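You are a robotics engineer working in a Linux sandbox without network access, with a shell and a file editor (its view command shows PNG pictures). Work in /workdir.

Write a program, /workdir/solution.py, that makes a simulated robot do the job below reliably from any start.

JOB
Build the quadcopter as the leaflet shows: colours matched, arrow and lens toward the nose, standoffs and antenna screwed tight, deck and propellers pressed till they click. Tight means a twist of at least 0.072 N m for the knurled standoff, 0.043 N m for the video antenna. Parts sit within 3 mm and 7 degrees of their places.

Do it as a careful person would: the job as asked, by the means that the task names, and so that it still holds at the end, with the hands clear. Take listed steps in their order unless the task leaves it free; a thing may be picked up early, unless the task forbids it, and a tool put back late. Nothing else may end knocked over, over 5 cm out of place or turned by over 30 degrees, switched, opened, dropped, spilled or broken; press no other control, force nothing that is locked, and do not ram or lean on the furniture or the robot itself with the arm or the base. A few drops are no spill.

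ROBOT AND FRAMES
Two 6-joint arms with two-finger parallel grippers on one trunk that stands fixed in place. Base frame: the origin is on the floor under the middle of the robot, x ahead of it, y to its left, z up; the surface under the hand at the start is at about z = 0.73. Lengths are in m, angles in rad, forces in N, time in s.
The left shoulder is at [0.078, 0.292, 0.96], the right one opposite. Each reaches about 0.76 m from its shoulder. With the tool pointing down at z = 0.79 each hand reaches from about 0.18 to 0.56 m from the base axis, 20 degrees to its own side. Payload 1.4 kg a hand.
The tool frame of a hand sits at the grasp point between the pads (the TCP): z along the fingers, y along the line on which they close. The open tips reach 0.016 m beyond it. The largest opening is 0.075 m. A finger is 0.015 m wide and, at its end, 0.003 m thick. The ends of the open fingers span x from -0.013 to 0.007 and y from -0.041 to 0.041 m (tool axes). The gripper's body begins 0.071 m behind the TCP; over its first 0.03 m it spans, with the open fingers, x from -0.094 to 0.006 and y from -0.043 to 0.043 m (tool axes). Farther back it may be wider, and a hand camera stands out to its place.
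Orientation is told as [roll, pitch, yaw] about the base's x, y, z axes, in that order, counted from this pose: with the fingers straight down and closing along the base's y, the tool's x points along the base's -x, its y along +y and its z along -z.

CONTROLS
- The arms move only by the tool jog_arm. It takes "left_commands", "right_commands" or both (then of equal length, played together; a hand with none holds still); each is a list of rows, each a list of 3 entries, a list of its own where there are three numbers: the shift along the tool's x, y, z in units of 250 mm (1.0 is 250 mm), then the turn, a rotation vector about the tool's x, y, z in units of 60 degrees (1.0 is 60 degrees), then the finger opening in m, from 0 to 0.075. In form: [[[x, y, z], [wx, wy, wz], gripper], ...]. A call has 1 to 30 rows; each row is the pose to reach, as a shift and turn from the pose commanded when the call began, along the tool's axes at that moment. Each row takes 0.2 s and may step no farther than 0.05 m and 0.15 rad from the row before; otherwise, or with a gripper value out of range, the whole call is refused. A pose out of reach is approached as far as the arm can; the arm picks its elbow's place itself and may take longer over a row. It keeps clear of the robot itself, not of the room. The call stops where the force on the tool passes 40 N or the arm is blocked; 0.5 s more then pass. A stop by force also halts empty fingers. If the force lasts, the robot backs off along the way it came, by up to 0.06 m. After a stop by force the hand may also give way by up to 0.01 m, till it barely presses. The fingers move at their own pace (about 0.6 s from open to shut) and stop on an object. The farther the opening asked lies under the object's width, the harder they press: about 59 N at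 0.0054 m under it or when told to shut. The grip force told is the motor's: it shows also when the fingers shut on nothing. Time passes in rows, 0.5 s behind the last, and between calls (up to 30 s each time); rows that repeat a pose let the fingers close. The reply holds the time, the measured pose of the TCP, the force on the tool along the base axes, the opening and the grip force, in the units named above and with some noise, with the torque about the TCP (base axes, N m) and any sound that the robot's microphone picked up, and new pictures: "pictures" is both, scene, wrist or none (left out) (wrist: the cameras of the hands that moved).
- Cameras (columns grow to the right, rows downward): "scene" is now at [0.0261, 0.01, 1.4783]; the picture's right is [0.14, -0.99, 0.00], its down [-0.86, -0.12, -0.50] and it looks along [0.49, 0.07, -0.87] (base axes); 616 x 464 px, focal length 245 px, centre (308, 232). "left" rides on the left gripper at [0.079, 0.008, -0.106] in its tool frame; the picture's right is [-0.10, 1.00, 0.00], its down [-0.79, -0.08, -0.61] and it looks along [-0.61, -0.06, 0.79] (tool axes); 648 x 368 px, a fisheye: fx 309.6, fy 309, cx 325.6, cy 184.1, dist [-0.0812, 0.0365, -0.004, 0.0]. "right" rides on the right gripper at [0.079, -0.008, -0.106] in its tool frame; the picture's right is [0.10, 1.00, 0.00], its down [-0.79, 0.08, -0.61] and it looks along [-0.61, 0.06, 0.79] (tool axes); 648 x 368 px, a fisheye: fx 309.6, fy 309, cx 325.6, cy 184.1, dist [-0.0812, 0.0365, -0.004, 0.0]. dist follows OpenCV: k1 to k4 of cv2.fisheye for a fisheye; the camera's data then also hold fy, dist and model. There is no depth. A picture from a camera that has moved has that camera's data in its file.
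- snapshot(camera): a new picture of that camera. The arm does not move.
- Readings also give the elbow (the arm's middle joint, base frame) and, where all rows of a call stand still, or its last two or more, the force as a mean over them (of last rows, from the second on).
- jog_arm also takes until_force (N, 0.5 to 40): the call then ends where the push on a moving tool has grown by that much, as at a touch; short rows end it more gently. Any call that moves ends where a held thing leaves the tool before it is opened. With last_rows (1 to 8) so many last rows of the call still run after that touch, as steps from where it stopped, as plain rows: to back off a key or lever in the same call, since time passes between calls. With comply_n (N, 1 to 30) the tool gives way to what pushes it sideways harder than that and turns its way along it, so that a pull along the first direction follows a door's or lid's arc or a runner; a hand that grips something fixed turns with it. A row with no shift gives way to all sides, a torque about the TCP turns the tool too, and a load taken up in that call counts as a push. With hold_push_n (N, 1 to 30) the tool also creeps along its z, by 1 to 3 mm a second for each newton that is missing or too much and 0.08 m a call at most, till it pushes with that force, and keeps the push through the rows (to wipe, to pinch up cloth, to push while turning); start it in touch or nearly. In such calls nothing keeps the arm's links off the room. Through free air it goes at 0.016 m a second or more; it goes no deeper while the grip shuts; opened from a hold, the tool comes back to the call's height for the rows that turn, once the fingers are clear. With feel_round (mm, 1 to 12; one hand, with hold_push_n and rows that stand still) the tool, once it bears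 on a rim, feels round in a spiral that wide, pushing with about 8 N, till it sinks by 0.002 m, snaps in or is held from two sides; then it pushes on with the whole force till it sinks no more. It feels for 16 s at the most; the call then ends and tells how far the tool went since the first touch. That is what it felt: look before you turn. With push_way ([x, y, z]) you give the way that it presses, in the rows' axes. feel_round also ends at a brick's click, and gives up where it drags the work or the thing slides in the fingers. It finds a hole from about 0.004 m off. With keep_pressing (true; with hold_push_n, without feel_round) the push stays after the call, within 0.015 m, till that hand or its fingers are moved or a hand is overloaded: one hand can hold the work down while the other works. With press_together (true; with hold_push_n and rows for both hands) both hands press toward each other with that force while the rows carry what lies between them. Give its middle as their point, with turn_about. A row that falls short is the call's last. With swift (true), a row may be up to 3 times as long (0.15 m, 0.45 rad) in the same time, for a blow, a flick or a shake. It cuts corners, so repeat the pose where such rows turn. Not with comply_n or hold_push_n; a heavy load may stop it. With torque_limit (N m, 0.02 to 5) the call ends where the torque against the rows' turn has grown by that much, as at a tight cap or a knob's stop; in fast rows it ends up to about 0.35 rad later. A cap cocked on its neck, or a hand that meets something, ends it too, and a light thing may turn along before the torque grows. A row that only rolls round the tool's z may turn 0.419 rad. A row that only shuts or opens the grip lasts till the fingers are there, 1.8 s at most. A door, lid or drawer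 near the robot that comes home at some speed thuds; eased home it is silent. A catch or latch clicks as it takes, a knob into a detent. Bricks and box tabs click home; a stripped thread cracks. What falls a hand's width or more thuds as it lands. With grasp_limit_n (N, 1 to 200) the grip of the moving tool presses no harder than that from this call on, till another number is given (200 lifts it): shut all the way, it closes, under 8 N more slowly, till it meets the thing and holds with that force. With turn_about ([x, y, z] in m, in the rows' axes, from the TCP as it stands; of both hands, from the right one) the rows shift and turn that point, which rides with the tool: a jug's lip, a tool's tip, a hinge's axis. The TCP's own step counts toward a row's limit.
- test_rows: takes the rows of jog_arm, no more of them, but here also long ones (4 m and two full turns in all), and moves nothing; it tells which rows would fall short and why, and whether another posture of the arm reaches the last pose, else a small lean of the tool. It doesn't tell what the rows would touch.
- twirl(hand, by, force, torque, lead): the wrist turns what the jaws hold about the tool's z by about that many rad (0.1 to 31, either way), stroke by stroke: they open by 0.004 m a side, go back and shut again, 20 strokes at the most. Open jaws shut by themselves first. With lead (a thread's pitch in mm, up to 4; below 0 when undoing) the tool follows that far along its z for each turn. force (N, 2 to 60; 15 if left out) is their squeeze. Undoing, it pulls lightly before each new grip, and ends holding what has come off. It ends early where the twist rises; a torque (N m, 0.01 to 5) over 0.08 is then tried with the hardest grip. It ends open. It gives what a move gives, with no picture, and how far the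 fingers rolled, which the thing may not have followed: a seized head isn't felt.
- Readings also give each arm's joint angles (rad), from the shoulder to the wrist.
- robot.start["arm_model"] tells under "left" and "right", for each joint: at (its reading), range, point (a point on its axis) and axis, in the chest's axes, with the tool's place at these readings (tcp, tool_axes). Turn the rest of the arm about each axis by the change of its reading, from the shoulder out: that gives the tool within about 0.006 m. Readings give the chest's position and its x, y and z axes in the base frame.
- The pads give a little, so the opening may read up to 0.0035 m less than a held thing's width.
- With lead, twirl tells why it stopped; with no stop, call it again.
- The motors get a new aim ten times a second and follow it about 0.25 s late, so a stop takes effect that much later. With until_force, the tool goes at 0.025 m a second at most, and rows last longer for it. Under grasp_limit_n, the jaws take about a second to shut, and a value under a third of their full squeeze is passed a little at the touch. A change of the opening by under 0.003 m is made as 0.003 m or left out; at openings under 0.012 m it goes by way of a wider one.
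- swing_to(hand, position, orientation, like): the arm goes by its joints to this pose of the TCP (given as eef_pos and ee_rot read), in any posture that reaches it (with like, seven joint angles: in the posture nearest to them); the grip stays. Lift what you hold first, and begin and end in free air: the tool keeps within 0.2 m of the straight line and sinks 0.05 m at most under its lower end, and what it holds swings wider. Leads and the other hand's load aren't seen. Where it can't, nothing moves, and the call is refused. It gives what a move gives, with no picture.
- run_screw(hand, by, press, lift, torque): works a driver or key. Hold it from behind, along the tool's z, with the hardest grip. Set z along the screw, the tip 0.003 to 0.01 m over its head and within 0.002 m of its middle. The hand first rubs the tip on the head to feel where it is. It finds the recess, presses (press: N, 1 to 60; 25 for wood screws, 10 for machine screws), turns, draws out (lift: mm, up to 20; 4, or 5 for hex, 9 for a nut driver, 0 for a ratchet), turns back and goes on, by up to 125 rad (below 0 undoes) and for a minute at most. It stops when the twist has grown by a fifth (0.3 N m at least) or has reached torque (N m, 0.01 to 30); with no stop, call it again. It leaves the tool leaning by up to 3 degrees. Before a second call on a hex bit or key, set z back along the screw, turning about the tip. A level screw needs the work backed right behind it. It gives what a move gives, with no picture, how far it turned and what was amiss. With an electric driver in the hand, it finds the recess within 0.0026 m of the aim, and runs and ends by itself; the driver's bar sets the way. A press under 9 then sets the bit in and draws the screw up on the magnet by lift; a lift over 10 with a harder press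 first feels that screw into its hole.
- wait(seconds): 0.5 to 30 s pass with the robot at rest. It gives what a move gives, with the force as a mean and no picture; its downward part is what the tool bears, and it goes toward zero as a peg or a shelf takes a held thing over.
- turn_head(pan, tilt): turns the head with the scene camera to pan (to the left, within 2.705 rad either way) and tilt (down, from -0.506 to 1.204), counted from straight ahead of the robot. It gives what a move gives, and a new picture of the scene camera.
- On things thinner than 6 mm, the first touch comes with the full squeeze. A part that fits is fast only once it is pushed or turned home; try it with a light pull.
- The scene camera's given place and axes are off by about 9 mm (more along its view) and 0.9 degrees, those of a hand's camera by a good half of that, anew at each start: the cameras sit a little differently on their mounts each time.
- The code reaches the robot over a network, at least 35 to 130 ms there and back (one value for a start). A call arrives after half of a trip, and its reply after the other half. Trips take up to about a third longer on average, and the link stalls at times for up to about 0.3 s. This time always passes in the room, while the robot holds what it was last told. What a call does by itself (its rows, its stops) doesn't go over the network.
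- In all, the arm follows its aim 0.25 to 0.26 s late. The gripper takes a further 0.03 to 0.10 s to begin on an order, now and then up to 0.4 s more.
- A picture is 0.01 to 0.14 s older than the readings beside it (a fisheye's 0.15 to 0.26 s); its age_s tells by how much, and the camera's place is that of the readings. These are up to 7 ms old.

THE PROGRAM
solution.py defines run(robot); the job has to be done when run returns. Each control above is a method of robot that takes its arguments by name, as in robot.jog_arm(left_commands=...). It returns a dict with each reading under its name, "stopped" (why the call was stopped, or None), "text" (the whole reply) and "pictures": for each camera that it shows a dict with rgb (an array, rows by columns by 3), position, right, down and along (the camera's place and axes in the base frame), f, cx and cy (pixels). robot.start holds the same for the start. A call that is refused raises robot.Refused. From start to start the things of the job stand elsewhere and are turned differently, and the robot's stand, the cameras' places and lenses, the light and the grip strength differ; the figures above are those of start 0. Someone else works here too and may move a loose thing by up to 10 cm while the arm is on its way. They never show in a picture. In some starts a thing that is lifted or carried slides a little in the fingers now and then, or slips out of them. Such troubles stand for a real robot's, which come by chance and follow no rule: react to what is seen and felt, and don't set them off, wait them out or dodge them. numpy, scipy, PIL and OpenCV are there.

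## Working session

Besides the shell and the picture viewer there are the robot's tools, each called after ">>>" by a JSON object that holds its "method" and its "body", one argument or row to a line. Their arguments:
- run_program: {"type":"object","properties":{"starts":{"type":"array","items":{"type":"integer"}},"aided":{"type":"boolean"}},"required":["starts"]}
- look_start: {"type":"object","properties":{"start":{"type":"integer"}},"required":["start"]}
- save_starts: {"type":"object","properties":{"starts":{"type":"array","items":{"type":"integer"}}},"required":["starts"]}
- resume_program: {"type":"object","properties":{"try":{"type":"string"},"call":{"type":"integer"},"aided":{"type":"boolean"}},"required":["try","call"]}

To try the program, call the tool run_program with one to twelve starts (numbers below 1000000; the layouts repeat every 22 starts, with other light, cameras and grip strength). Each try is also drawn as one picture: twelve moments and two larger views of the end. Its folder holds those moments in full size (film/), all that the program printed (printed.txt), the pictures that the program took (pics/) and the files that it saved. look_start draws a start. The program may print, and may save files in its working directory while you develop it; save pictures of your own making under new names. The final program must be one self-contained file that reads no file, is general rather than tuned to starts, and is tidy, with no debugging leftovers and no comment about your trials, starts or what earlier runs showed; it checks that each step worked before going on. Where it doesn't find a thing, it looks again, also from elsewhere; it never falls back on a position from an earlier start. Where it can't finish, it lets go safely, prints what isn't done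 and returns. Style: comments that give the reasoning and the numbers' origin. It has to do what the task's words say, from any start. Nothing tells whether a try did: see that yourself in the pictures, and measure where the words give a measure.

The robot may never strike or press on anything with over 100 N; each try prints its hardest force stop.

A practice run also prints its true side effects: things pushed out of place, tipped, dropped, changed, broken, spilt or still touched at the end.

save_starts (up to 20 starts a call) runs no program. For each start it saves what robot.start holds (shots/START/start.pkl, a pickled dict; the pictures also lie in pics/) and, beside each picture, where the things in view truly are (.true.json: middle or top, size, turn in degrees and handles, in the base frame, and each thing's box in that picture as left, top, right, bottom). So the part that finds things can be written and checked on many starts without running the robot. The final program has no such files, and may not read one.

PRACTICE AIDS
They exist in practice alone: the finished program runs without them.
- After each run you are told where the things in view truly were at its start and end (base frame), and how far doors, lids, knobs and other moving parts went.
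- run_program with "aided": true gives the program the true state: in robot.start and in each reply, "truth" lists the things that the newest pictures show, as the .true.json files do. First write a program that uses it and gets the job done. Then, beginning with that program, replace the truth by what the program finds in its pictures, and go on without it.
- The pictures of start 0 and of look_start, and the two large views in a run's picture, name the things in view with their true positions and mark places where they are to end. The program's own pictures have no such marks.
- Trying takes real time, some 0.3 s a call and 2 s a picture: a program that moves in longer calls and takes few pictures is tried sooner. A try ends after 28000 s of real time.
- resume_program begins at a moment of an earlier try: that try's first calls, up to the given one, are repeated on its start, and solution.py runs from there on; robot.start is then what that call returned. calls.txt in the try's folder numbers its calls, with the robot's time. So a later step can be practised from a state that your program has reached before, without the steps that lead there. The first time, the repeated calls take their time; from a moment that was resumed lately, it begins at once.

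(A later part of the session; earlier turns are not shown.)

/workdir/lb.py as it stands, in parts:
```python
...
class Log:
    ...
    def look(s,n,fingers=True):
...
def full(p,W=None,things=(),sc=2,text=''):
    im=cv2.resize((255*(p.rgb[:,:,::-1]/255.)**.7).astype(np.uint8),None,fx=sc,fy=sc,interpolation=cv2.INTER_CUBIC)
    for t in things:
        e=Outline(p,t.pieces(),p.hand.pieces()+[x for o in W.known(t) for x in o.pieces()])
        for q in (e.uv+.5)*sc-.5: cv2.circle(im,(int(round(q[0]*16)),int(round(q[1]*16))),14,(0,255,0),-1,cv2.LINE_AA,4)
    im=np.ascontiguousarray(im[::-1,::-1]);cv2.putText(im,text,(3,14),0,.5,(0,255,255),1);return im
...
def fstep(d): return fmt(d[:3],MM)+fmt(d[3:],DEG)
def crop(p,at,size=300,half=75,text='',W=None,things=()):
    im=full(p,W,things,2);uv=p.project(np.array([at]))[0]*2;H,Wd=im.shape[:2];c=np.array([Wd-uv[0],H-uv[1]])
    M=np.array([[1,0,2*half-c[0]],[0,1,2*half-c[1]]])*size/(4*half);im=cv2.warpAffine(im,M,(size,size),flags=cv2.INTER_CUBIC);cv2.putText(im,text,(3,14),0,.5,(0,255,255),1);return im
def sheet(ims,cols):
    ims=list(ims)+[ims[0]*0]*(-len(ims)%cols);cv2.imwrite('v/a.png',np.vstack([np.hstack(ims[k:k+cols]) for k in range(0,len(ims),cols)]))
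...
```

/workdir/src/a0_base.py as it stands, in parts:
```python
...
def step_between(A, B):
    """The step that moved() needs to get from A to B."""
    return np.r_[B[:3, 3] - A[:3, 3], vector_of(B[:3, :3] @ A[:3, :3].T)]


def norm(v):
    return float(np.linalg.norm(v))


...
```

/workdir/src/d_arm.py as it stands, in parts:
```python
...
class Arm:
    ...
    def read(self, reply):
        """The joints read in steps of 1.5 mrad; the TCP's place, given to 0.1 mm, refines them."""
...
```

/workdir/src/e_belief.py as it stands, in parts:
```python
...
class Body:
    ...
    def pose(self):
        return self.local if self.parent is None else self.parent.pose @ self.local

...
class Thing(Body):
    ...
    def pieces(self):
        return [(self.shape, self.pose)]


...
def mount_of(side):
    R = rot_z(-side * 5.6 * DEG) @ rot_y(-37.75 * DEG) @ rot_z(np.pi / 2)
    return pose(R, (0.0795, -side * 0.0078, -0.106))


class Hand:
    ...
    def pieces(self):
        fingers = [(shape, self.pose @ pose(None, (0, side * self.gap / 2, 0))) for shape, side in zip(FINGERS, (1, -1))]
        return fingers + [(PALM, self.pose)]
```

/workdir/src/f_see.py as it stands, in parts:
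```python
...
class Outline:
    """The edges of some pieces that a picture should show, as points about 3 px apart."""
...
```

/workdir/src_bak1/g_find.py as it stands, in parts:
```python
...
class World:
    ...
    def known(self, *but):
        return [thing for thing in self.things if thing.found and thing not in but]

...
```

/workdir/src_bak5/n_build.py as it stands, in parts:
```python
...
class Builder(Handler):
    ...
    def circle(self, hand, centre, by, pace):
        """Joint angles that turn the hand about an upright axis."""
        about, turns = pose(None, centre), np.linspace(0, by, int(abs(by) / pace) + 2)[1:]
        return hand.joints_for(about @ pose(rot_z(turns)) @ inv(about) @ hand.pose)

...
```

View /workdir/runs/016_start20/film.png

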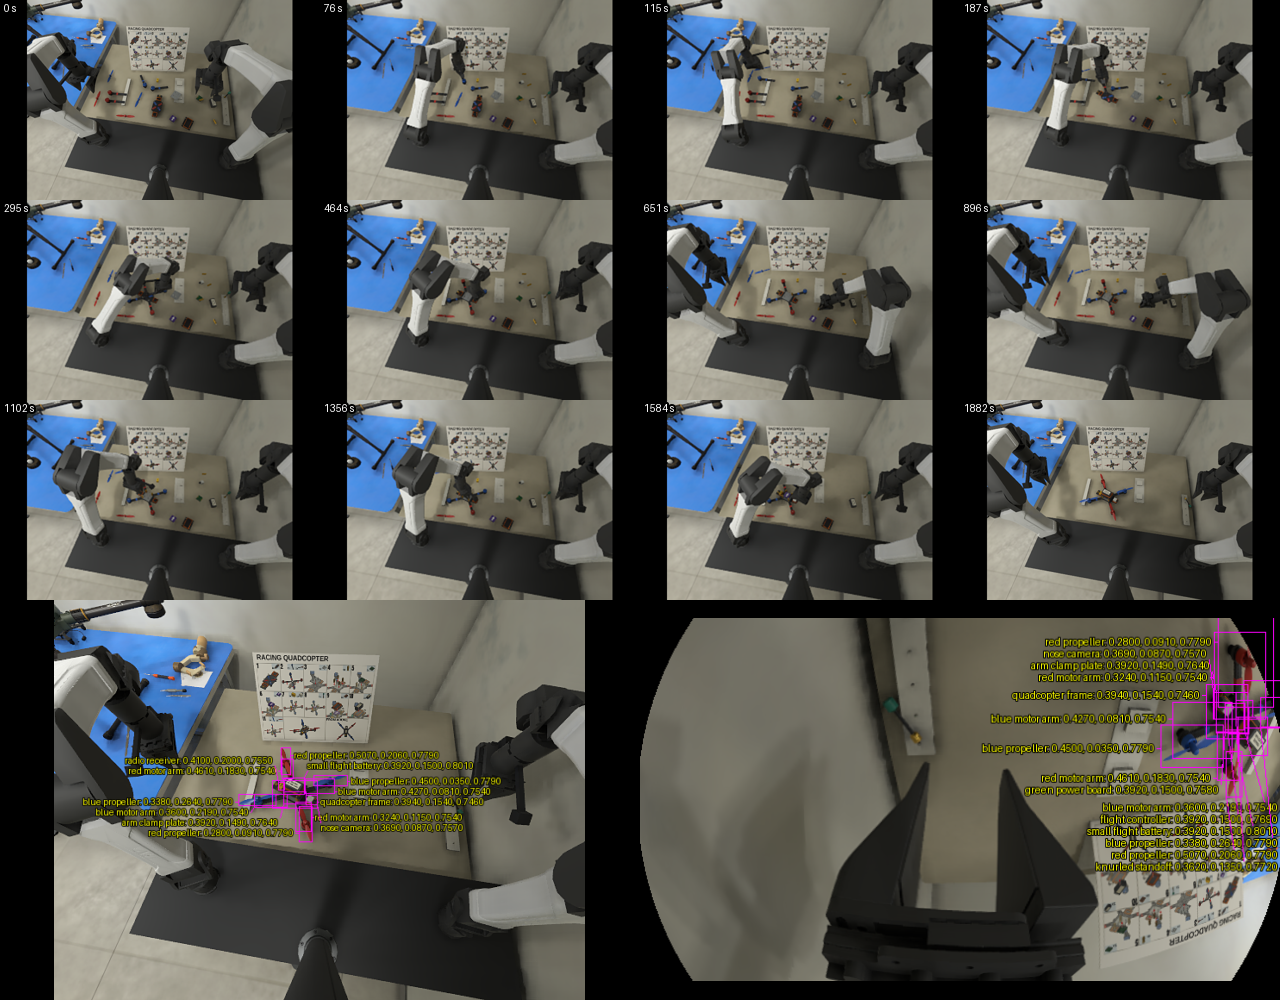

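```bash
cd /workdir && grep -A40 CRASH runs/016_start20/log.txt | sed -n 23,36p | cut -c1-150; awk '$1>=54 && $1<=112' runs/016_start21/log.txt | grep fit | cut -d' ' -f1,3- | sed 's/  */ /g' | head -30; cat lb.py
```

```text
  File "solution.py", line 1642, in review
    self.gather([thing for thing in self.things if not thing.found and thing.kind not in FIXED], chart)
    ~~~~~~~~~~~^^^^^^^^^^^^^^^^^^^^^^^^^^^^^^^^^^^^^^^^^^^^^^^^^^^^^^^^^^^^^^^^^^^^^^^^^^^^^^^^^^^^^^^^
  File "solution.py", line 1626, in gather
    self.search(thing, chart, usual, least)
    ~~~~~~~~~~~^^^^^^^^^^^^^^^^^^^^^^^^^^^^
  File "solution.py", line 1489, in search
    places = sorted((place for R in turns for place in chart.places(thing.kind, shape, R, known, count)), key=lambda place: -place[0])
  File "solution.py", line 1489, in <genexpr>
    places = sorted((place for R in turns for place in chart.places(thing.kind, shape, R, known, count)), key=lambda place: -place[0])
                                                       ~~~~~~~~~~~~^^^^^^^^^^^^^^^^^^^^^^^^^^^^^^^^^^^^
  File "solution.py", line 1071, in places
    stacks.append(np.pad(np.array(stack, np.float32), ((0, 0), (pad, pad), (pad, pad))))
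                  ~~~~~~^^^^^^^^^^^^^^^^^^^^^^^^^^^^^^^^^^^^^^^^^^^^^^^^^^^^^^^^^^^^^^^
54 fit fingers q0.69 n181 [0.0 0.0 0.0][0.0 0.0 0.0]
54 fit blue arm q0.75 n337 [0.2 -0.2 -0.4][-0.0 0.4 0.2]
58 fit fingers q0.55 n178 [0.0 0.0 0.0][-0.0 -0.0 0.0]
58 fit frame q0.81 n902 [1.8 -1.2 -0.1][-0.0 -0.1 0.0]
65 fit fingers q0.53 n182 [0.0 0.0 0.0][-0.0 -0.0 0.0]
65 fit frame q0.81 n818 SHIFT [1.3 -2.0 -0.8][-0.0 -0.1 -1.7]
72 fit fingers q0.45 n178 [0.0 0.0 0.0][0.0 0.0 0.0]
72 fit frame q0.82 n795 SHIFT [4.5 0.3 -0.5][0.0 -0.0 0.0]
79 fit fingers q0.41 n182 [0.0 0.0 0.0][0.0 0.0 0.0]
79 fit frame q0.79 n837 [-0.4 -1.1 0.2][0.1 -0.2 0.0]
86 fit fingers q0.49 n168 [0.0 0.0 0.0][0.0 0.0 0.0]
86 fit frame q0.73 n722 [0.3 -1.3 0.0][-0.4 -0.1 -1.1]
94 fit fingers q0.48 n182 [0.0 0.0 0.0][0.0 0.0 0.0]
94 fit frame q0.80 n850 [-0.5 -1.1 -0.0][0.1 -0.6 0.1]
97 fit fingers q0.36 n188 [0.0 0.0 0.0][0.0 0.0 0.0]
97 fit red arm q0.88 n182 [2.4 0.7 -0.5][-0.2 0.2 -0.0]
105 fit fingers q0.23 n188 [0.0 0.0 0.0][0.0 0.0 0.0]
105 fit red arm q0.51 n213 SHIFT [4.0 -11.2 -2.1][0.5 -0.0 2.3]
105 fit red arm q0.60 n215 SHIFT [3.5 -12.7 -1.9][1.0 -0.2 3.5]
107 fit fingers q0.23 n188 [0.0 0.0 0.0][0.0 0.0 0.0]
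107 fit red arm q0.80 n185 [0.7 -0.6 -0.3][0.3 0.0 0.3]
# helpers for looking at logged runs
exec(open('boot.py').read())
exec(open('devtail.py').read().split('class Recorder')[0])
class Log:
    def __init__(s,run):
        s.run=run=glob.glob('runs/%s*'%run.replace('_','_start'))[0][5:];s.C={(c[5] if len(c)>5 else i):c for i,c in enumerate(calls(run,False))};s.S=[]
        f=open(f'runs/{run}/states.pkl','rb')
        while True:
            try: s.S.append(pickle.load(f))
            except (EOFError,pickle.UnpicklingError): break
        s.W=World([Arm(n,s.C[min(s.C)][2]) for n in('left','right')])
    def at(s,n):
        c=[x for x in s.S if x[0]<=n][-1];set_state(s.W,c[2]);return s.W
    def look(s,n,fingers=True):
        "state at look n and its picture"
        c=[x for x in s.S if x[0]<=n and x[1].startswith('look')][-1];W=s.W;set_state(W,c[2]);h=W.hands[c[1]=='look right']
        k=min(i for i in s.C if i>c[0] and s.C[i][0]=='snapshot')
        for i in range(c[0]+1,k):
            for x in W.hands: x.arm.read(s.C[i][2]);x.stand(x.arm.q,x.arm.gap)
        d=dict(s.C[k][2]['pictures'][h.name]);d['rgb']=cv2.imdecode(d['rgb'],1);p=Picture(h,d);p.beside=W.other(h).pieces();p.develop()
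        if fingers: W.observe_fingers(p)
        return W,h,p
    def looks(s): return [x[0] for x in s.S if x[1].startswith('look')]
def full(p,W=None,things=(),sc=2,text=''):
    im=cv2.resize((255*(p.rgb[:,:,::-1]/255.)**.7).astype(np.uint8),None,fx=sc,fy=sc,interpolation=cv2.INTER_CUBIC)
    for t in things:
        e=Outline(p,t.pieces(),p.hand.pieces()+[x for o in W.known(t) for x in o.pieces()])
        for q in (e.uv+.5)*sc-.5: cv2.circle(im,(int(round(q[0]*16)),int(round(q[1]*16))),14,(0,255,0),-1,cv2.LINE_AA,4)
    im=np.ascontiguousarray(im[::-1,::-1]);cv2.putText(im,text,(3,14),0,.5,(0,255,255),1);return im
def ortho(p,T,half,z=0,size=400,grid=5,axes=(0,1),centre=(0,0)):
    u,v=np.meshgrid(np.linspace(-half,half,size)+centre[0],np.linspace(half,-half,size)+centre[1]);P=np.full((size,size,3),z,float);P[...,axes[0]]=u;P[...,axes[1]]=v
    im=sample(p.rgb,p.project(apply(T,P*MM)),cv2.INTER_CUBIC)[...,::-1];im=(255*(im/max(1.,np.percentile(im,99))).clip(0,1)**.8).astype(np.uint8)
    for a in np.arange(-200,200,grid):
        for b in np.arange(-200,200,grid):
            x,y=(a-centre[0]+half)/(2*half)*(size-1),(half-b+centre[1])/(2*half)*(size-1)
            if 0<=x<size and 0<=y<size: cv2.circle(im,(int(round(x)),int(round(y))),1 if a or b else 3,(0,0,255) if a%10==0 and b%10==0 else (255,255,0),-1)
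    return im
def fmt(v,k=1,d=1): return '['+' '.join('%.*f'%(d,x) for x in np.ravel(v)/k)+']'
def fstep(d): return fmt(d[:3],MM)+fmt(d[3:],DEG)
def crop(p,at,size=300,half=75,text='',W=None,things=()):
    im=full(p,W,things,2);uv=p.project(np.array([at]))[0]*2;H,Wd=im.shape[:2];c=np.array([Wd-uv[0],H-uv[1]])
    M=np.array([[1,0,2*half-c[0]],[0,1,2*half-c[1]]])*size/(4*half);im=cv2.warpAffine(im,M,(size,size),flags=cv2.INTER_CUBIC);cv2.putText(im,text,(3,14),0,.5,(0,255,255),1);return im
def sheet(ims,cols):
    ims=list(ims)+[ims[0]*0]*(-len(ims)%cols);cv2.imwrite('v/a.png',np.vstack([np.hstack(ims[k:k+cols]) for k in range(0,len(ims),cols)]))
def nearest(W,kind,at): return min(W.all(kind),key=lambda t:norm(t.middle-at))
```

```bash
cd /workdir && cat > t.py <<'EOF'
exec(open('lb.py').read())
L=Log('016_21');ims=[]
for n in (57,71,104,106):
    W,h,p=L.look(n);im=full(p,W,[t for t in W.known() if norm(t.middle-h.pose[:3,3])<.12],1.0*2)
    e=Outline(p,h.pieces()[:2],h.pieces()[2:])
    for q in (e.uv+.5)*2-.5: cv2.circle(im,(int(1296-q[0]),int(736-q[1])),1,(0,0,255),-1)
    ims.append(cv2.resize(im[:,200:1100],None,fx=.75,fy=.75,interpolation=cv2.INTER_AREA))
    print(n,fstep(step_between(mount_of(h.arm.side),h.camera.local)),h.errors.round(3)[:10])
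for h in W.hands: print(h.name,fstep(step_between(mount_of(h.arm.side),h.camera.local)))
sheet(ims,2)
EOF
./py t.py; sed -n '/def places/,/^    def table/p' src/g_find.py
```

```text
57 [-4.2 -6.0 -0.3][-1.0 -0.7 -0.9] [ 0.    0.01  0.01 -0.07 -0.01  0.02  0.    0.   -0.    0.01]
71 [-4.2 -5.4 -0.2][-0.9 -0.7 -0.7] [ 0.    0.    0.01 -0.07 -0.01  0.02  0.    0.   -0.    0.02]
104 [-4.3 -5.3 -0.1][-0.9 -0.6 -0.7] [ 0.    0.    0.01 -0.07 -0.01  0.02  0.    0.   -0.    0.02]
106 [-4.3 -5.3 -0.1][-0.9 -0.6 -0.7] [ 0.    0.    0.01 -0.07 -0.01  0.02  0.    0.    0.    0.02]
left [-4.3 -5.3 -0.1][-0.9 -0.6 -0.7]
right [7.9 3.1 5.8][0.4 0.3 0.2]
    def places(self, kind, shape, R, known, count):
        """The best few (score, pose) for that kind, lying so turned, that the known things don't account for."""
        rest, rivals = resting(shape, R), [thing for thing in known if thing.kind not in FLAT or kind in FLAT]
        groups, taken = pattern(shape, rest), self.taken(known)
        main = max(groups[1:], key=lambda group: group[3])[0]
        pad = int(shape.radius / CELL) + 6
        stacks, possible = [], np.pad(np.ones(taken.shape, bool), pad)
        for paint, points, levels, _ in groups:
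            used, levels[:] = np.unique(levels, return_inverse=True)
            if paint:
                stack = np.where(self.taken(rivals, paint), 0.2, [self.layer(paint, level) for level in used])
            else:
                stack = [np.where(self.taken(rivals, main), 0.6, np.minimum(np.where(taken, 0.6, self.layer(0, 0)), 1.1 - self.layer(main, 0)))]
            stacks.append(np.pad(np.array(stack, np.float32), ((0, 0), (pad, pad), (pad, pad))))
            reach = 2 * int(np.linalg.norm(points, axis=1).min() / CELL) + 5
            possible &= cv2.dilate(stacks[-1].max(axis=0), np.ones((reach, reach), np.uint8)) > 0.4
        cells = np.flatnonzero(possible)
        period = 2 * np.pi / (SYMMETRY.get(kind, 1) if R[2, 2] > 0.9 else 1)
        yaws = np.arange(0, period, min(0.005 / shape.radius, 0.2))
        scores = np.zeros((len(yaws), len(cells)), np.float32)
        for (_, points, levels, weight), stack in zip(groups, stacks):
            for score, yaw in zip(scores, yaws):
                offsets = np.rint(points @ rot_z(yaw)[:2, :2].T / CELL).astype(int) @ (stack.shape[2], 1) + levels * stack[0].size
                score += weight * np.log(sum(stack.take(cells + offset) for offset in offsets) / len(offsets) + 0.05)
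        scores = np.exp(scores / sum(group[3] for group in groups)) - 0.05
        at = np.c_[np.unravel_index(cells, possible.shape)] * CELL + (self.x[0, 0], self.y[0, 0]) - pad * CELL
        best, found = scores.max(axis=0) - 4 * np.maximum(0.025 - np.pad(self.inside, pad, "edge").flat[cells], 0), []
        while len(found) < count and len(cells) and best.max() > 0.3:
            i = best.argmax()
            found.append((best[i], pose(rot_z(yaws[scores[:, i].argmax()]), (*at[i], TABLE)) @ rest))
            apart = np.linalg.norm(at - at[i], axis=1)
            best = np.where(apart < 0.008 + shape.radius / 4, 0, best - 0.04 * (apart < 0.1))
        return found

    def table(self):
```

View /workdir/v/a.png

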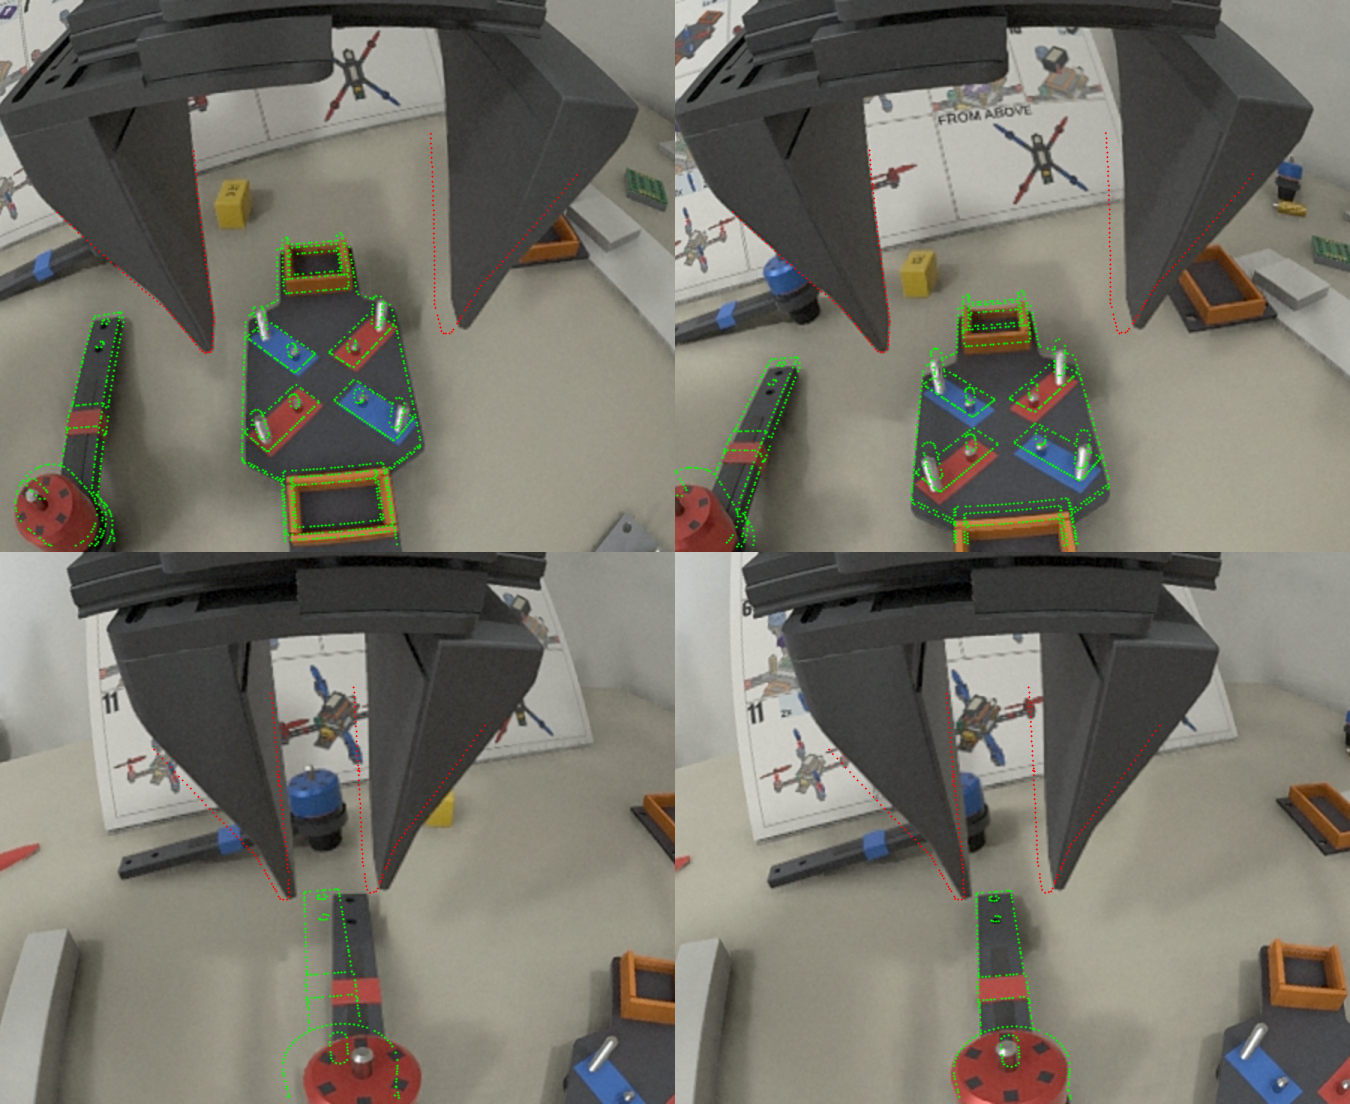

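```bash
cd /workdir && cat src/f_see.py src/aa_paint.py
```

```text
# ---------------------------------------------------------------------------
# Pictures, and fitting a shape's edges to them.
# ---------------------------------------------------------------------------

TONES = np.array(list(PAINTS.values()))
ALIKE = (distances(TONES[:, 3:5], TONES[:, 3:5]) < 0.25) & (distances(TONES[:, :1], TONES[:, :1]) < 0.6)
# A fit's quality. True fits come to 0.6 to 0.9, false ones mostly stay under 0.4, those on a look-alike under 0.65.
SURE, GOOD, FAIR = 0.68, 0.5, 0.42
SHARPEN_HUE = np.array([1, 2, 2], np.float32)  # hue tells things apart better than brightness: shadows lack it


class Lens:
    """A fisheye after OpenCV's model."""

    def __init__(self, data):
        self.f, self.centre, self.k = np.array([data["f"], data["fy"]]), np.array([data["cx"], data["cy"]]), data["dist"]
        self.rows, self.columns = data["rgb"].shape[:2]
        self.grid = np.stack(np.meshgrid(np.arange(2, self.columns, 4), np.arange(2, self.rows, 4)), axis=-1) - 0.5
        flat = (self.grid - self.centre) / self.f
        angles = np.linspace(0, 1.5, 200)
        off = np.interp(np.linalg.norm(flat, axis=2), self.bent(angles), angles)[..., None]
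        self.rays = np.concatenate([unit(flat) * np.sin(off), np.cos(off)], axis=2)

    def bent(self, t):
        return t * (1 + t * t * (self.k[0] + t * t * (self.k[1] + t * t * self.k[2])))

    def project(self, P):
        r = np.hypot(P[..., 0], P[..., 1]) + 1e-12
        scale = self.bent(np.minimum(np.arctan2(r, P[..., 2]), 1.5)) / r
        return np.stack([P[..., k] * scale * float(self.f[k]) + float(self.centre[k]) for k in (0, 1)], axis=-1)

    def shows(self, uv):
        """Some lenses draw a dark circle just beyond 305 px."""
        u, v = uv[..., 0] - float(self.centre[0]), uv[..., 1] - float(self.centre[1])
        return (np.abs(uv[..., 1] - self.rows / 2) < self.rows / 2 - 3) & (u * u + v * v < 305 ** 2)


def sample(image, uv, how=cv2.INTER_LINEAR):
    uv = uv.astype(np.float32)
    return cv2.remap(image, uv[..., 0], uv[..., 1], how, borderMode=cv2.BORDER_REPLICATE)


def opponent(rgb):
    return cv2.transform(rgb, np.array([[1 / 3, 1 / 3, 1 / 3], [1, -1, 0], [0, 1, -1]], np.float32))


class Picture:
    """A hand camera's picture, with its colours relative to the table's around each pixel."""

    def __init__(self, hand, data):
        self.hand, self.q, self.gap = hand, hand.q, hand.gap
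        self.rgb, self.lens = data["rgb"], Lens(data)
        self.small = cv2.resize(self.rgb.astype(np.float32), self.lens.grid.shape[1::-1], interpolation=cv2.INTER_AREA) + 1
        self.masks, self.beside = {}, []
        self.recall()

    def recall(self):
        """Sets the belief's hand where it was for this picture."""
        self.hand.stand(self.q, self.gap)
        self.camera = self.hand.camera.pose
        self.eye, self.back = self.camera[:3, 3], inv(self.camera)

    def project(self, points):
        return self.lens.project(apply(self.back, points))

    def covered(self, pieces):
        """Where these pieces are in the picture."""
        mask = np.zeros(self.rgb.shape[:2], np.uint8)
        for shape, T in pieces:
            for hull in shape.hulls:
                P = apply(self.back @ T, hull)
                P = P[P[:, 2] > 0.3 * np.linalg.norm(P, axis=1)]
                if len(P) > 2:
                    cv2.fillConvexPoly(mask, cv2.convexHull(np.rint(self.lens.project(P)).astype(np.int32)), 1)
        return mask

    def free(self):
        """Where the hands hide nothing."""
        if "free" not in self.masks:
            self.masks["free"] = 1 - cv2.dilate(self.covered(self.hand.pieces() + self.beside), np.ones((7, 7), np.uint8))
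        return self.masks["free"]

    def bare(self, near, far, wide):
        """Which cells of the small picture look past the hand at that part of the table."""
        rays = self.lens.rays @ self.camera[:3, :3].T
        at = self.eye + rays * ((self.eye[2] - TABLE) / np.maximum(-rays[..., 2:], 1e-3))
        hand = cv2.dilate(self.covered(self.hand.pieces())[2::4, 2::4], np.ones((3, 3), np.uint8))
        return (hand == 0) & self.lens.shows(self.lens.grid) & (at[..., 0] > near) & (at[..., 0] < far) & (np.abs(at[..., 1]) < wide)

    def develop(self):
        """Evens out colour cast, exposure and soft shadows by the pixels of the table's hue."""
        small = opponent(self.small / self.hand.white)
        level = np.log(small[..., 0])
        weight = self.bare(0.15, 0.95, 0.6) * np.exp(-(np.hypot(small[..., 1], small[..., 2]) / small[..., 0] / 0.045) ** 2) + 1e-6
        order = np.argsort(level, axis=None)
        field = level.flat[order[np.searchsorted(np.cumsum(weight.flat[order]), weight.sum() / 2)]]
        for reach, tolerance in ((14, 0.45), (5, 0.25)):
            w = weight * np.exp(-((level - field) / tolerance) ** 2 / 2)
            field = field + cv2.GaussianBlur(w * (level - field), (0, 0), reach) / (cv2.GaussianBlur(w, (0, 0), reach) + 0.02)
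        field = cv2.resize(np.exp(field).astype(np.float32), self.rgb.shape[1::-1])
        colour = opponent(self.rgb / self.hand.white / field[..., None])
        self.colour = np.dstack([cv2.GaussianBlur(colour[..., 0], (0, 0), 0.6), cv2.GaussianBlur(colour[..., 1:], (0, 0), 0.9)])
        self.level = np.log(self.colour[..., 0] + 0.05)
        self.hue = self.colour[..., 1:] / (self.colour[..., :1] + 0.25)
        self.bare_odds = self.density(0)
        return self

    def density(self, paint):
        top, side, sd, a, b, along, across = TONES[paint].astype(np.float32)
        turn = np.arctan2(b, a)
        off = cv2.transform(self.hue, np.c_[rot_z(-turn)[:2, :2], [-np.hypot(a, b), 0]] / [[along], [across]])
        light = (self.level - np.clip(self.level, min(top, side), max(top, side))) / sd
        return (1 + (light ** 2 + off[..., 0] ** 2 + off[..., 1] ** 2) / 8) ** -5.5 / ((sd + abs(top - side) / 2.5) * along * across)

    def likeness(self, paint):
        """How surely each pixel has that paint rather than the table's or some other, from 0 to 1."""
        if paint not in self.masks:
            odds = self.density(paint)
            self.masks[paint] = odds / (odds + (2 * self.bare_odds if paint else 0) + 6)
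        return self.masks[paint]


def tone(paint, normal):
    """The colour expected of a face at an edge, and its spread. Things shade the table beside them, and the hand shades them."""
    top, side, sd, a, b, along, across = TONES[paint].T
    level = np.exp(np.where(paint == 0, -0.15, side + (top - side) * np.clip(normal[:, 2], 0, 1)))
    sd = np.where(paint == 0, 0.3, np.hypot(sd, 0.2))
    return np.c_[level - 0.05, a * (level + 0.2), b * (level + 0.2)], np.c_[sd * level, along * (level + 0.2), along * (level + 0.2)]


def clearness(step):
    """How well a step in colour of that size stands out from the grain."""
    return step ** 2 / (step ** 2 + 0.09 ** 2)


class Outline:
    """The edges of some pieces that a picture should show, as points about 3 px apart."""

    def __init__(self, picture, pieces, others, apart=3.0):
        f = picture.lens.f[0]
        points, normals = [], []
        for shape, T in pieces:
            P = apply(T, shape.points)
            distance = np.linalg.norm(P - picture.eye, axis=1)
            ray = (P - picture.eye) / distance[:, None]
            facing = np.einsum("nkj,nj->nk", shape.sides, ray @ T[:3, :3]) < 0
            across = np.cross(ray, shape.tangents @ T[:3, :3].T)
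            length = np.linalg.norm(across, axis=1)
            keep = ((facing[:, 0] != facing[:, 1]) | (shape.sharp & facing[:, 0])) & (length > 0.25)
            keep &= shape.rank < shape.spacing * length * f / distance / apart
            points.append(P[keep])
            normals.append(across[keep] / length[keep, None])
        P, across = np.vstack(points), np.vstack(normals)
        keep = picture.lens.shows(picture.project(P))
        P, across = P[keep], across[keep]
        distance = np.linalg.norm(P - picture.eye, axis=1)
        ray = (P - picture.eye) / distance[:, None]
        # Rays to either side tell which paints meet at each point, and whether it is hidden.
        self.steps = np.array([0, -0.9, 0.9, -2.5, 2.5])
        rays = unit(ray + across * self.steps[:, None, None] / f).reshape(-1, 3)
        own = cast(pieces, picture.eye, rays)
        rest = cast(others, picture.eye, rays)
        mine = own[0] < rest[0]
        depth, paint = (np.where(mine, a, b).reshape(5, -1) for a, b in zip(own[:2], rest[:2]))
        normal = np.where(mine[:, None], own[2], rest[2]).reshape(5, -1, 3)
        differ = (paint[1] != paint[2]) | (((normal[1] * normal[2]).sum(axis=1) < 0.7) & (paint[1] != PAINT_NO["finger"]))
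        keep = (depth[0] > distance - 0.0004) & differ & mine.reshape(5, -1)[1:3].any(axis=0)
        self.points, self.paint, self.mine = P[keep], paint[:, keep], mine.reshape(5, -1)[:, keep]
        self.gain = across[keep] * f / distance[keep, None]
        self.uv = picture.project(self.points)
        self.way = picture.project(self.points + across[keep] * distance[keep, None] / f) - self.uv
        (a, da), (b, db) = tone(paint[1, keep], normal[1, keep]), tone(paint[2, keep], normal[2, keep])
        self.contrast, self.doubt = b - a, np.hypot(da, db) + 0.02

    def __len__(self):
        return len(self.points)

    def slopes(self, centre):
        """Pixels across each edge for a small motion told at centre."""
        return np.c_[self.gain, np.cross(self.points - centre, self.gain)]

    def scan(self, picture, reach):
        """Looks along each point's normal for steps in colour of the kind expected there."""
        offsets = np.arange(-reach - 1, reach + 1.01, 0.5)
        colour = sample(picture.colour, self.uv[:, None] + self.way[:, None] * offsets[:, None], cv2.INTER_CUBIC)
        step = colour[:, 4:] - colour[:, :-4]
        size = np.linalg.norm(step * SHARPEN_HUE, axis=2)
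        seen, due = step / self.doubt[:, None], (self.contrast / self.doubt)[:, None]
        share = np.clip((seen * due).sum(axis=2) / ((due * due).sum(axis=2) + 1e-6), 0.3, 1.1)
        odd = ((seen - share[..., None] * due) ** 2).sum(axis=2) / share ** 2
        low, mid, high = size[:, :-2], size[:, 1:-1], size[:, 2:]
        self.offsets = offsets[3:-3] + np.clip(0.25 * (low - high) / np.minimum(low - 2 * mid + high, -1e-6), -0.25, 0.25)
        self.worth = ((mid >= low) & (mid > high)) * clearness(mid) * (0.05 + 0.95 / (1 + (odd[:, 1:-1] / 6) ** 2))
        self.brighter = np.sign(step[:, 1:-1, 0])

    def nearest(self, expected, sigma):
        """The best step near the expected offsets: where it is, its weight, and on which side it is brighter."""
        worth = self.worth * np.exp(-0.5 * ((self.offsets - expected[:, None]) / sigma) ** 2)
        best = np.arange(len(self)), worth.argmax(axis=1)
        return self.offsets[best], worth[best], self.brighter[best]

    def agreement(self, picture, shifts):
        """How well the paints beside the edges agree with the picture, for each shift in pixels."""
        score, total = np.zeros(len(shifts)), 1e-9
        for own in (True, False):
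            for paint in np.unique(self.paint[3:][self.mine[3:] == own]):
                k, i = np.nonzero((self.paint[3:] == paint) & (self.mine[3:] == own))
                uv = (self.uv[i] + self.way[i] * self.steps[3 + k, None])[::len(i) // 80 + 1]
                weight = np.sqrt(len(i)) * (1 if own else 0.6)
                score += weight * sample(picture.likeness(paint), uv + shifts[:, None]).mean(axis=1)
                total += weight
        return score / total


class Fit:
    """The pose of a rigid set of pieces in one picture, sought from T within the covariance S."""

    def __init__(self, picture, pieces, others, T, S):
        self.quality = self.support = self.paints = 0.0
        self.count, self.pose, self.shifted = 0, T, False
        local = [(shape, inv(T) @ where) for shape, where in pieces]

        def outline(apart=3.0):
            return Outline(picture, [(shape, self.pose @ where) for shape, where in local], others, apart)

        edges = outline()
        if len(edges) < 10:
            return
        J = edges.slopes(T[:3, 3])
        doubt = np.sqrt(np.percentile(((J @ S) * J).sum(axis=1), 80))
        if doubt > 1.5:
            self.pose = self.slid(picture, edges, S)
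        prior = np.linalg.inv(S + spread(0.2, 0.2, 0.2, 0.2))
        rounds = [(4, 3, 2.2), (2.2, 1.6, 1.2)] if doubt > 1.5 else [(2.2, 1.6, 1.2)]
        for sigmas in rounds + [(1.2, 0.9, 0.8, 0.8)]:
            edges = outline()
            if len(edges) < 10:
                return
            edges.scan(picture, int(2 * sigmas[0] + 2))
            J, before, x = edges.slopes(self.pose[:3, 3]), step_between(T, self.pose), np.zeros(6)
            for sigma in sigmas:
                offset, weight, brighter = edges.nearest(J @ x, sigma)
                # Blur in a picture with gamma moves all edges a little toward their dark or bright side.
                K = np.c_[J, brighter]
                A, b = (K.T * weight) @ K / (0.7 * sigma) ** 2, (K.T * weight) @ offset / (0.7 * sigma) ** 2
                A[6, 6] += 1 / 0.2 ** 2
                self.bias = b[6] / A[6, 6]
                A, b = A[:6, :6] - np.outer(A[:6, 6], A[:6, 6]) / A[6, 6], b[:6] - A[:6, 6] * b[6] / A[6, 6]
                x = np.linalg.solve(A + prior, b - prior @ before)
            self.pose = moved(self.pose, x)
        self.information, self.pull = A, b + A @ before
        self.count, self.edges = len(edges), edges
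        due = clearness(0.7 * np.linalg.norm(edges.contrast * SHARPEN_HUE, axis=1))
        self.support = float(np.minimum(edges.nearest(J @ x, 1.0)[1], due) @ due / (due @ due))
        self.paints = float(edges.agreement(picture, np.zeros((1, 2)))[0])
        self.quality = np.sqrt(self.support * self.paints)

    def slid(self, picture, edges, S):
        """The pose after the likeliest shift across the line of sight."""
        middle = edges.points.mean(axis=0)
        flow = (picture.project(middle + np.eye(3) * 1e-4) - picture.project(middle)).T @ lever(middle - self.pose[:3, 3])[:3] / 1e-4
        C = flow @ S @ flow.T
        reach = min(3 * np.sqrt(C.diagonal().max()), 60)
        shifts = np.stack(np.meshgrid(*[np.linspace(-reach, reach, 2 * int(reach / 2.5) + 3)] * 2), axis=-1).reshape(-1, 2)
        cost = ((shifts @ np.linalg.inv(C)) * shifts).sum(axis=1)
        shifts, cost = shifts[cost < 11], cost[cost < 11]
        best = shifts[np.argmax(edges.agreement(picture, shifts) - 0.006 * cost)]
        return moved(self.pose, S @ flow.T @ np.linalg.solve(C, best))


# ---------------------------------------------------------------------------
# Colours relative to the table's: log brightness of upper and of side faces and
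# its spread; hue as red - green and green - blue, and its spread along and across.
# ---------------------------------------------------------------------------

PAINTS = {
    "table": (0.05, -0.25, 0.10, 0.000, 0.000, 0.020, 0.020),
    "black": (-0.86, -1.06, 0.21, -0.020, -0.090, 0.045, 0.030),
    "orange": (-0.35, -0.66, 0.22, 0.470, 0.280, 0.130, 0.035),
    "red": (-0.47, -0.80, 0.22, 0.660, -0.005, 0.180, 0.035),
    "blue": (-0.33, -0.67, 0.20, -0.220, -0.590, 0.140, 0.030),
    "steel": (-0.05, -0.30, 0.35, -0.020, -0.090, 0.070, 0.090),
    "brass": (-0.20, -0.40, 0.22, 0.170, 0.420, 0.090, 0.020),
    "grey": (-0.02, -0.25, 0.11, -0.050, -0.116, 0.022, 0.012),
    "green": (-0.62, -0.75, 0.18, -0.360, 0.200, 0.110, 0.050),
    "purple": (-0.29, -0.60, 0.17, 0.105, -0.560, 0.140, 0.022),
    "white": (0.36, -0.10, 0.13, -0.032, -0.078, 0.020, 0.012),
    "yellow": (-0.10, -0.35, 0.18, 0.150, 0.550, 0.100, 0.020),
    "teal": (-0.29, -0.45, 0.18, -0.460, 0.035, 0.110, 0.030),
    "hole": (-1.00, -1.50, 0.30, -0.010, -0.030, 0.050, 0.035),
    "finger": (-0.85, -1.05, 0.28, -0.025, -0.070, 0.040, 0.020),
    "slate": (-0.50, -0.74, 0.22, -0.050, 0.010, 0.060, 0.050),
    "chip": (-0.98, -1.00, 0.20, -0.250, 0.090, 0.120, 0.040),
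    "pad": (-0.30, -0.40, 0.18, -0.010, 0.310, 0.070, 0.080),
    "pack": (-0.52, -0.88, 0.14, -0.023, -0.065, 0.036, 0.016),
    "print": (0.32, 0.05, 0.18, -0.026, -0.048, 0.022, 0.012),
    "label": (0.48, 0.20, 0.16, -0.034, -0.125, 0.050, 0.025),
}
PAINT_NO = {name: i for i, name in enumerate(PAINTS)}
```

```bash
cd /workdir && cat > lq <<'EOF'
#!/bin/bash
# lq run from to : log without fits
awk -v a=$2 -v b=$3 '$1>=a && $1<=b' runs/${1/_/_start}/log.txt | grep -vE "fit fingers|^[^0-9]| look (left|right)" | cut -d' ' -f1,3- | sed -E 's/  */ /g; s/ lead [0-9.]*//' | cut -c1-${4:-140}
EOF
chmod +x lq; ./lq 016_20 225 345 | grep -v "frame at" | head -70
```

```text
226 descended 1 [-0.3 1.9 2.7] F [-0.2 -0.9 1.7]
231 fit standoff q0.80 n76 [0.5 -0.0 -0.4][0.2 -0.2 -0.3]
231 plan standoff [333 -68 748] left lean 0 cost 2.4 to 29 [405 121 754] pad [-1.4 -0.4 30.3] w 12
236 fit standoff q0.70 n51 SHIFT [2.2 3.5 -0.2][0.0 -0.1 -0.5]
239 descended 1 [0.9 -0.2 -0.8] F [1.1 -0.5 0.3]
240 gripped, gap 10.5 of 12.0
244 fit standoff q0.67 n62 [-1.2 0.7 -0.4][-1.1 -1.7 -0.5]
244 fit frame q0.79 n568 [1.1 0.9 0.0][-0.3 0.1 -0.1]
244 off seat [1.8 -3.2 29.2][-1.5 -1.5 0.5]
247 at [2.3 -0.9 7.8] F [2.2 -2.1 2.8]
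250 at [-0.1 0.9 3.6] F [-0.5 -0.2 1.9]
251 at [0.3 0.2 3.8] F [-0.8 0.8 3.4]
251 lowered True
255 fit frame q0.78 n499 [-0.6 -0.5 -0.6][-0.1 -0.1 0.0]
255 fit standoff q0.64 n50 [0.7 -0.8 -1.2][0.4 -0.5 -0.4]
255 sits True [-0.3 1.0 4.6][-0.4 0.5 0.3]
255 fit standoff q0.62 n49 [0.3 -0.1 -0.1][0.1 -0.1 0.0]
257 fit frame q0.70 n712 [-0.4 -0.1 0.1][-0.1 -0.1 0.0]
260 pushed 4 F [1.2 -0.8 4.7] M [-0.05 0.05 0.04] miss [-1.5 -3.3 -0.9][-0.3 0.3 0.1] gap 10.9 turned 0.0
265 fit frame q0.66 n793 [-0.7 -0.3 -0.1][-0.2 -0.2 -0.0]
268 pushed 4 F [2.0 -1.4 3.9] M [-0.07 0.09 0.01] miss [-1.2 -0.9 -1.0][0.0 0.4 0.3] gap 10.9 turned 3.6
274 pushed 4 F [1.4 -1.5 2.7] M [0.00 0.06 0.04] miss [-2.1 -3.5 -1.1][-0.6 0.5 0.1] gap 10.9 turned 7.3
279 fit frame q0.68 n780 [-0.5 0.1 -0.1][-0.1 -0.2 0.6]
282 pushed 4 F [2.2 -0.9 3.4] M [-0.04 0.04 0.04] miss [-2.5 -3.3 -1.4][-0.5 0.6 0.0] gap 10.9 turned 10.9
287 pushed 4 F [2.2 -2.0 1.6] M [0.07 0.04 0.08] miss [-1.1 -0.5 -0.9][-0.3 0.5 0.4] gap 10.9 turned 14.6
292 fit frame q0.66 n792 [-0.4 1.1 0.2][-0.2 -0.2 0.4]
294 pushed 4 F [0.7 0.5 2.1] M [-0.07 -0.03 -0.01] miss [-2.4 -2.8 -1.5][-0.2 0.5 -0.1] gap 10.9 turned 18.2
300 pushed 4 F [1.0 -0.9 3.3] M [0.01 -0.01 0.09] miss [-1.4 -1.5 -1.4][-0.6 0.6 0.6] gap 10.9 turned 21.9
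305 fit frame q0.68 n782 [-0.0 -0.2 0.1][-0.1 -0.1 0.3]
308 leant 10 F [-0.7 0.3 9.4] moved [-1.0 1.4 -1.7]
309 STOP stopped in row 5 (left hand): the torque grew by the amount asked; the commanded pose is now the measured one
309 pushed 10 F [0.8 -0.1 2.1] M [-0.03 -0.02 -0.10] miss [1.5 -0.2 -0.0][-0.2 0.0 23.6] gap 10.2 turned 25.5
312 STEP standoff cpu 82
312 plan standoff [569 -285 736] right lean 15 cost 20.1 to None [337 -249 736] pad [3.3 -3.3 16.7] w 12
317 fit standoff q0.81 n71 [-1.2 -0.2 -0.5][-0.0 -0.2 0.1]
320 descended 1 [1.7 -0.6 0.1] F [-0.4 -0.7 0.4]
321 gripped, gap 10.9 of 12.0
325 fit standoff q0.72 n76 [0.7 -0.1 -0.2][0.1 -0.0 0.0]
328 descended 2 [0.2 -0.1 3.0] F [-0.8 -0.5 9.0]
333 fit standoff q0.74 n72 [-0.6 0.2 -0.4][-0.0 -0.1 -0.1]
333 plan standoff [343 -232 736] right lean 37 cost 12.8 to None [332 -72 730] pad [3.3 -3.3 14.1] w 12
336 fit standoff q0.83 n53 [0.6 0.6 0.3][-0.1 0.1 0.1]
338 descended 1 [1.2 -0.3 1.5] F [-1.3 -1.2 0.5]
339 gripped, gap 10.9 of 12.0
343 fit standoff q0.47 n51 [0.4 -0.1 -0.1][3.2 -0.3 -4.0]
343 fit standoff q0.46 n56 [0.0 0.0 0.0][0.0 0.0 0.0]
```

```bash
cd /workdir && for r in 20 69 70; do grep -E "pushed (10|6) |STOP|SOUND|leant (11|19|27|33|9)|OUT OF" runs/016_start$r/log.txt | cut -d' ' -f1,3- | sed -E 's/  */ /g; s/ miss .*\] gap/ gap/' | cut -c1-120; echo; done
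```

```text
309 STOP stopped in row 5 (left hand): the torque grew by the amount asked; the commanded pose is now the measured one
309 pushed 10 F [0.8 -0.1 2.1] M [-0.03 -0.02 -0.10] gap 10.2 turned 25.5
424 STOP stopped in row 8 (left hand): the torque grew by the amount asked; the commanded pose is now the measured one
424 pushed 10 F [0.5 -0.3 0.7] M [-0.10 -0.09 -0.01] gap 10.5 turned 25.5
551 STOP stopped in row 6 (left hand): the torque grew by the amount asked; the commanded pose is now the measured one
551 pushed 10 F [0.0 0.5 0.8] M [-0.06 -0.12 -0.02] gap 10.5 turned 25.5
677 STOP stopped in row 5 (left hand): the torque grew by the amount asked; the commanded pose is now the measured one
677 pushed 10 F [1.1 -0.1 2.1] M [-0.06 -0.03 -0.01] gap 10.5 turned 25.5
840 leant 11 F [-1.3 -0.2 11.5] moved [-1.3 1.3 -2.3]
841 SOUND snap
841 leant 19 F [1.0 -0.3 18.1] moved [-0.4 -0.1 -1.7]
881 leant 11 F [-0.9 0.1 11.9] moved [-1.4 -1.9 -4.1]
882 leant 19 F [1.5 1.0 18.6] moved [-0.5 -0.7 -2.3]
883 SOUND snap
883 leant 27 F [-1.1 -0.1 26.4] moved [-1.5 0.2 -3.7]
899 leant 11 F [1.4 -0.2 10.6] moved [0.3 1.1 -1.7]
900 SOUND snap
900 leant 19 F [0.2 -1.3 18.3] moved [0.1 0.6 -1.8]
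919 leant 11 F [1.1 -1.0 10.6] moved [-0.4 -1.5 -2.4]
920 SOUND snap
920 leant 19 F [1.1 0.4 17.3] moved [0.1 -0.5 -1.9]
965 leant 11 F [0.1 0.7 11.0] moved [-1.1 -0.0 -3.6]
966 SOUND snap
966 leant 19 F [-0.2 0.2 16.6] moved [-1.4 -0.7 -2.6]

420 STOP stopped in row 6 (right hand): the torque grew by the amount asked; the commanded pose is now the measured one
420 pushed 10 F [0.1 -0.9 1.0] M [0.03 -0.06 0.04] gap 10.4 turned 25.5
545 STOP stopped in row 6 (right hand): the torque grew by the amount asked; the commanded pose is now the measured one
545 pushed 10 F [0.8 1.0 -0.6] M [0.06 -0.08 -0.03] gap 10.4 turned 25.5
582 SOUND thud
726 STOP stopped in row 6 (left hand): the torque grew by the amount asked; the commanded pose is now the measured one
726 pushed 10 F [2.5 -2.2 1.5] M [-0.07 -0.03 0.03] gap 10.4 turned 25.5

274 STOP stopped in row 10 (left hand): the torque grew by the amount asked; the commanded pose is now the measured one
274 pushed 10 F [0.8 -0.4 1.0] M [-0.02 0.02 -0.05] gap 10.3 turned 25.5
418 pushed 10 F [0.4 0.1 11.3] M [0.02 0.06 0.08] gap 10.3 turned 25.5
431 STOP stopped in row 3 (left hand): the torque grew by the amount asked; the commanded pose is now the measured one
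431 pushed 10 F [2.0 -1.3 2.3] M [0.05 -0.04 -0.04] gap 10.3 turned 25.5
547 STOP stopped in row 10 (left hand): the torque grew by the amount asked; the commanded pose is now the measured one
547 pushed 10 F [1.3 -0.4 0.5] M [-0.10 -0.07 -0.06] gap 10.3 turned 25.5
800 STOP stopped in row 2 (left hand): the torque grew by the amount asked; the commanded pose is now the measured one
800 pushed 6 F [0.3 0.7 1.6] M [0.00 -0.17 -0.04] gap 14.7 turned 19.6
820 leant 11 F [1.1 1.0 12.1] moved [-1.3 -1.4 -3.3]
821 STOP stopped in row 5 (right hand): the arm was blocked; the commanded pose is now the measured one
821 SOUND snap
821 leant 19 F [0.1 0.6 3.0] moved [1.0 1.2 2.0]
860 leant 11 F [-0.2 0.3 10.9] moved [-0.3 0.8 -1.6]
861 SOUND snap
861 leant 19 F [-0.1 -0.9 19.8] moved [0.4 0.4 -1.9]
882 leant 11 F [2.2 0.1 12.3] moved [-0.9 -0.6 -2.2]
883 SOUND snap
883 leant 19 F [1.0 0.8 18.3] moved [-0.6 -0.0 -2.6]
901 leant 11 F [-1.4 1.1 11.2] moved [-0.2 -2.0 -1.0]
902 leant 19 F [0.1 0.0 18.8] moved [-0.1 -0.1 -1.1]
903 SOUND snap
903 leant 27 F [-0.3 -0.6 27.2] moved [-0.2 0.0 -1.9]
938 SOUND thud
```

```bash
cd /workdir && cat > t.py <<'EOF'
exec(open('lb.py').read())
ims=[]
for run,ns in (('016_20',(457,780)),('016_69',(261,460,580)),('016_70',(308,650,936))):
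    L=Log(run)
    for n in ns:
        W,h,p=L.look(n);t=h.held;ims.append(crop(p,t.middle,330,55,'%s %d gap %.1f'%(run,n,h.gap*1000),W,[t]))
sheet(ims,4)
EOF
./py t.py; for x in "20 457" "20 780" "69 261" "69 460" "69 580" "70 308" "70 650" "70 936"; do set -- $x; ./lq 016_$1 $(($2-14)) $2 120 | grep -E "plan|gripped|fit" | tail -9 | awk '/fit/{printf "%s %s; ",$(NF>9?4:3),$(NF>9?5:4);next}{print}'; echo; done
```

```text
453 gripped, gap 10.9 of 12.0
q0.42 n60; q0.48 n53; q0.39 n61; q0.45 n67; q0.30 n61; q0.40 n74; q0.20 n60; q0.34 n71; 
775 gripped, gap 21.1 of 22.0
camera q0.39; camera q0.35; camera q0.23; camera q0.37; camera q0.23; camera q0.34; camera q0.34; camera q0.29; 
257 gripped, gap 10.7 of 12.0
q0.32 n49; q0.38 n57; q0.34 n49; q0.23 n65; q0.24 n52; q0.23 n69; q0.13 n52; q0.20 n63; 
455 gripped, gap 10.7 of 12.0
q0.32 n51; q0.40 n59; q0.35 n54; q0.42 n57; q0.25 n62; q0.24 n70; q0.14 n51; q0.24 n66; 
576 gripped, gap 10.7 of 12.0
q0.29 n48; q0.34 n58; q0.31 n66; q0.22 n54; q0.25 n63; q0.17 n67; q0.14 n53; q0.15 n65; 
304 gripped, gap 10.8 of 12.0
q0.39 n47; q0.39 n53; q0.36 n56; q0.32 n71; q0.37 n67; q0.32 n73; q0.20 n57; q0.29 n67; 
638 plan nose camera [363 -256 741] right lean 15 cost 2.3 to 0 [410 113 745] pad [0.0 6.0 20.2] w 22
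645 gripped, gap 20.9 of 22.0

933 gripped, gap 12.4 of 13.1
propeller q0.40; propeller q0.41; propeller q0.16; propeller q0.24; propeller q0.12; propeller q0.14; propeller q0.10; propeller q0.13; 
```

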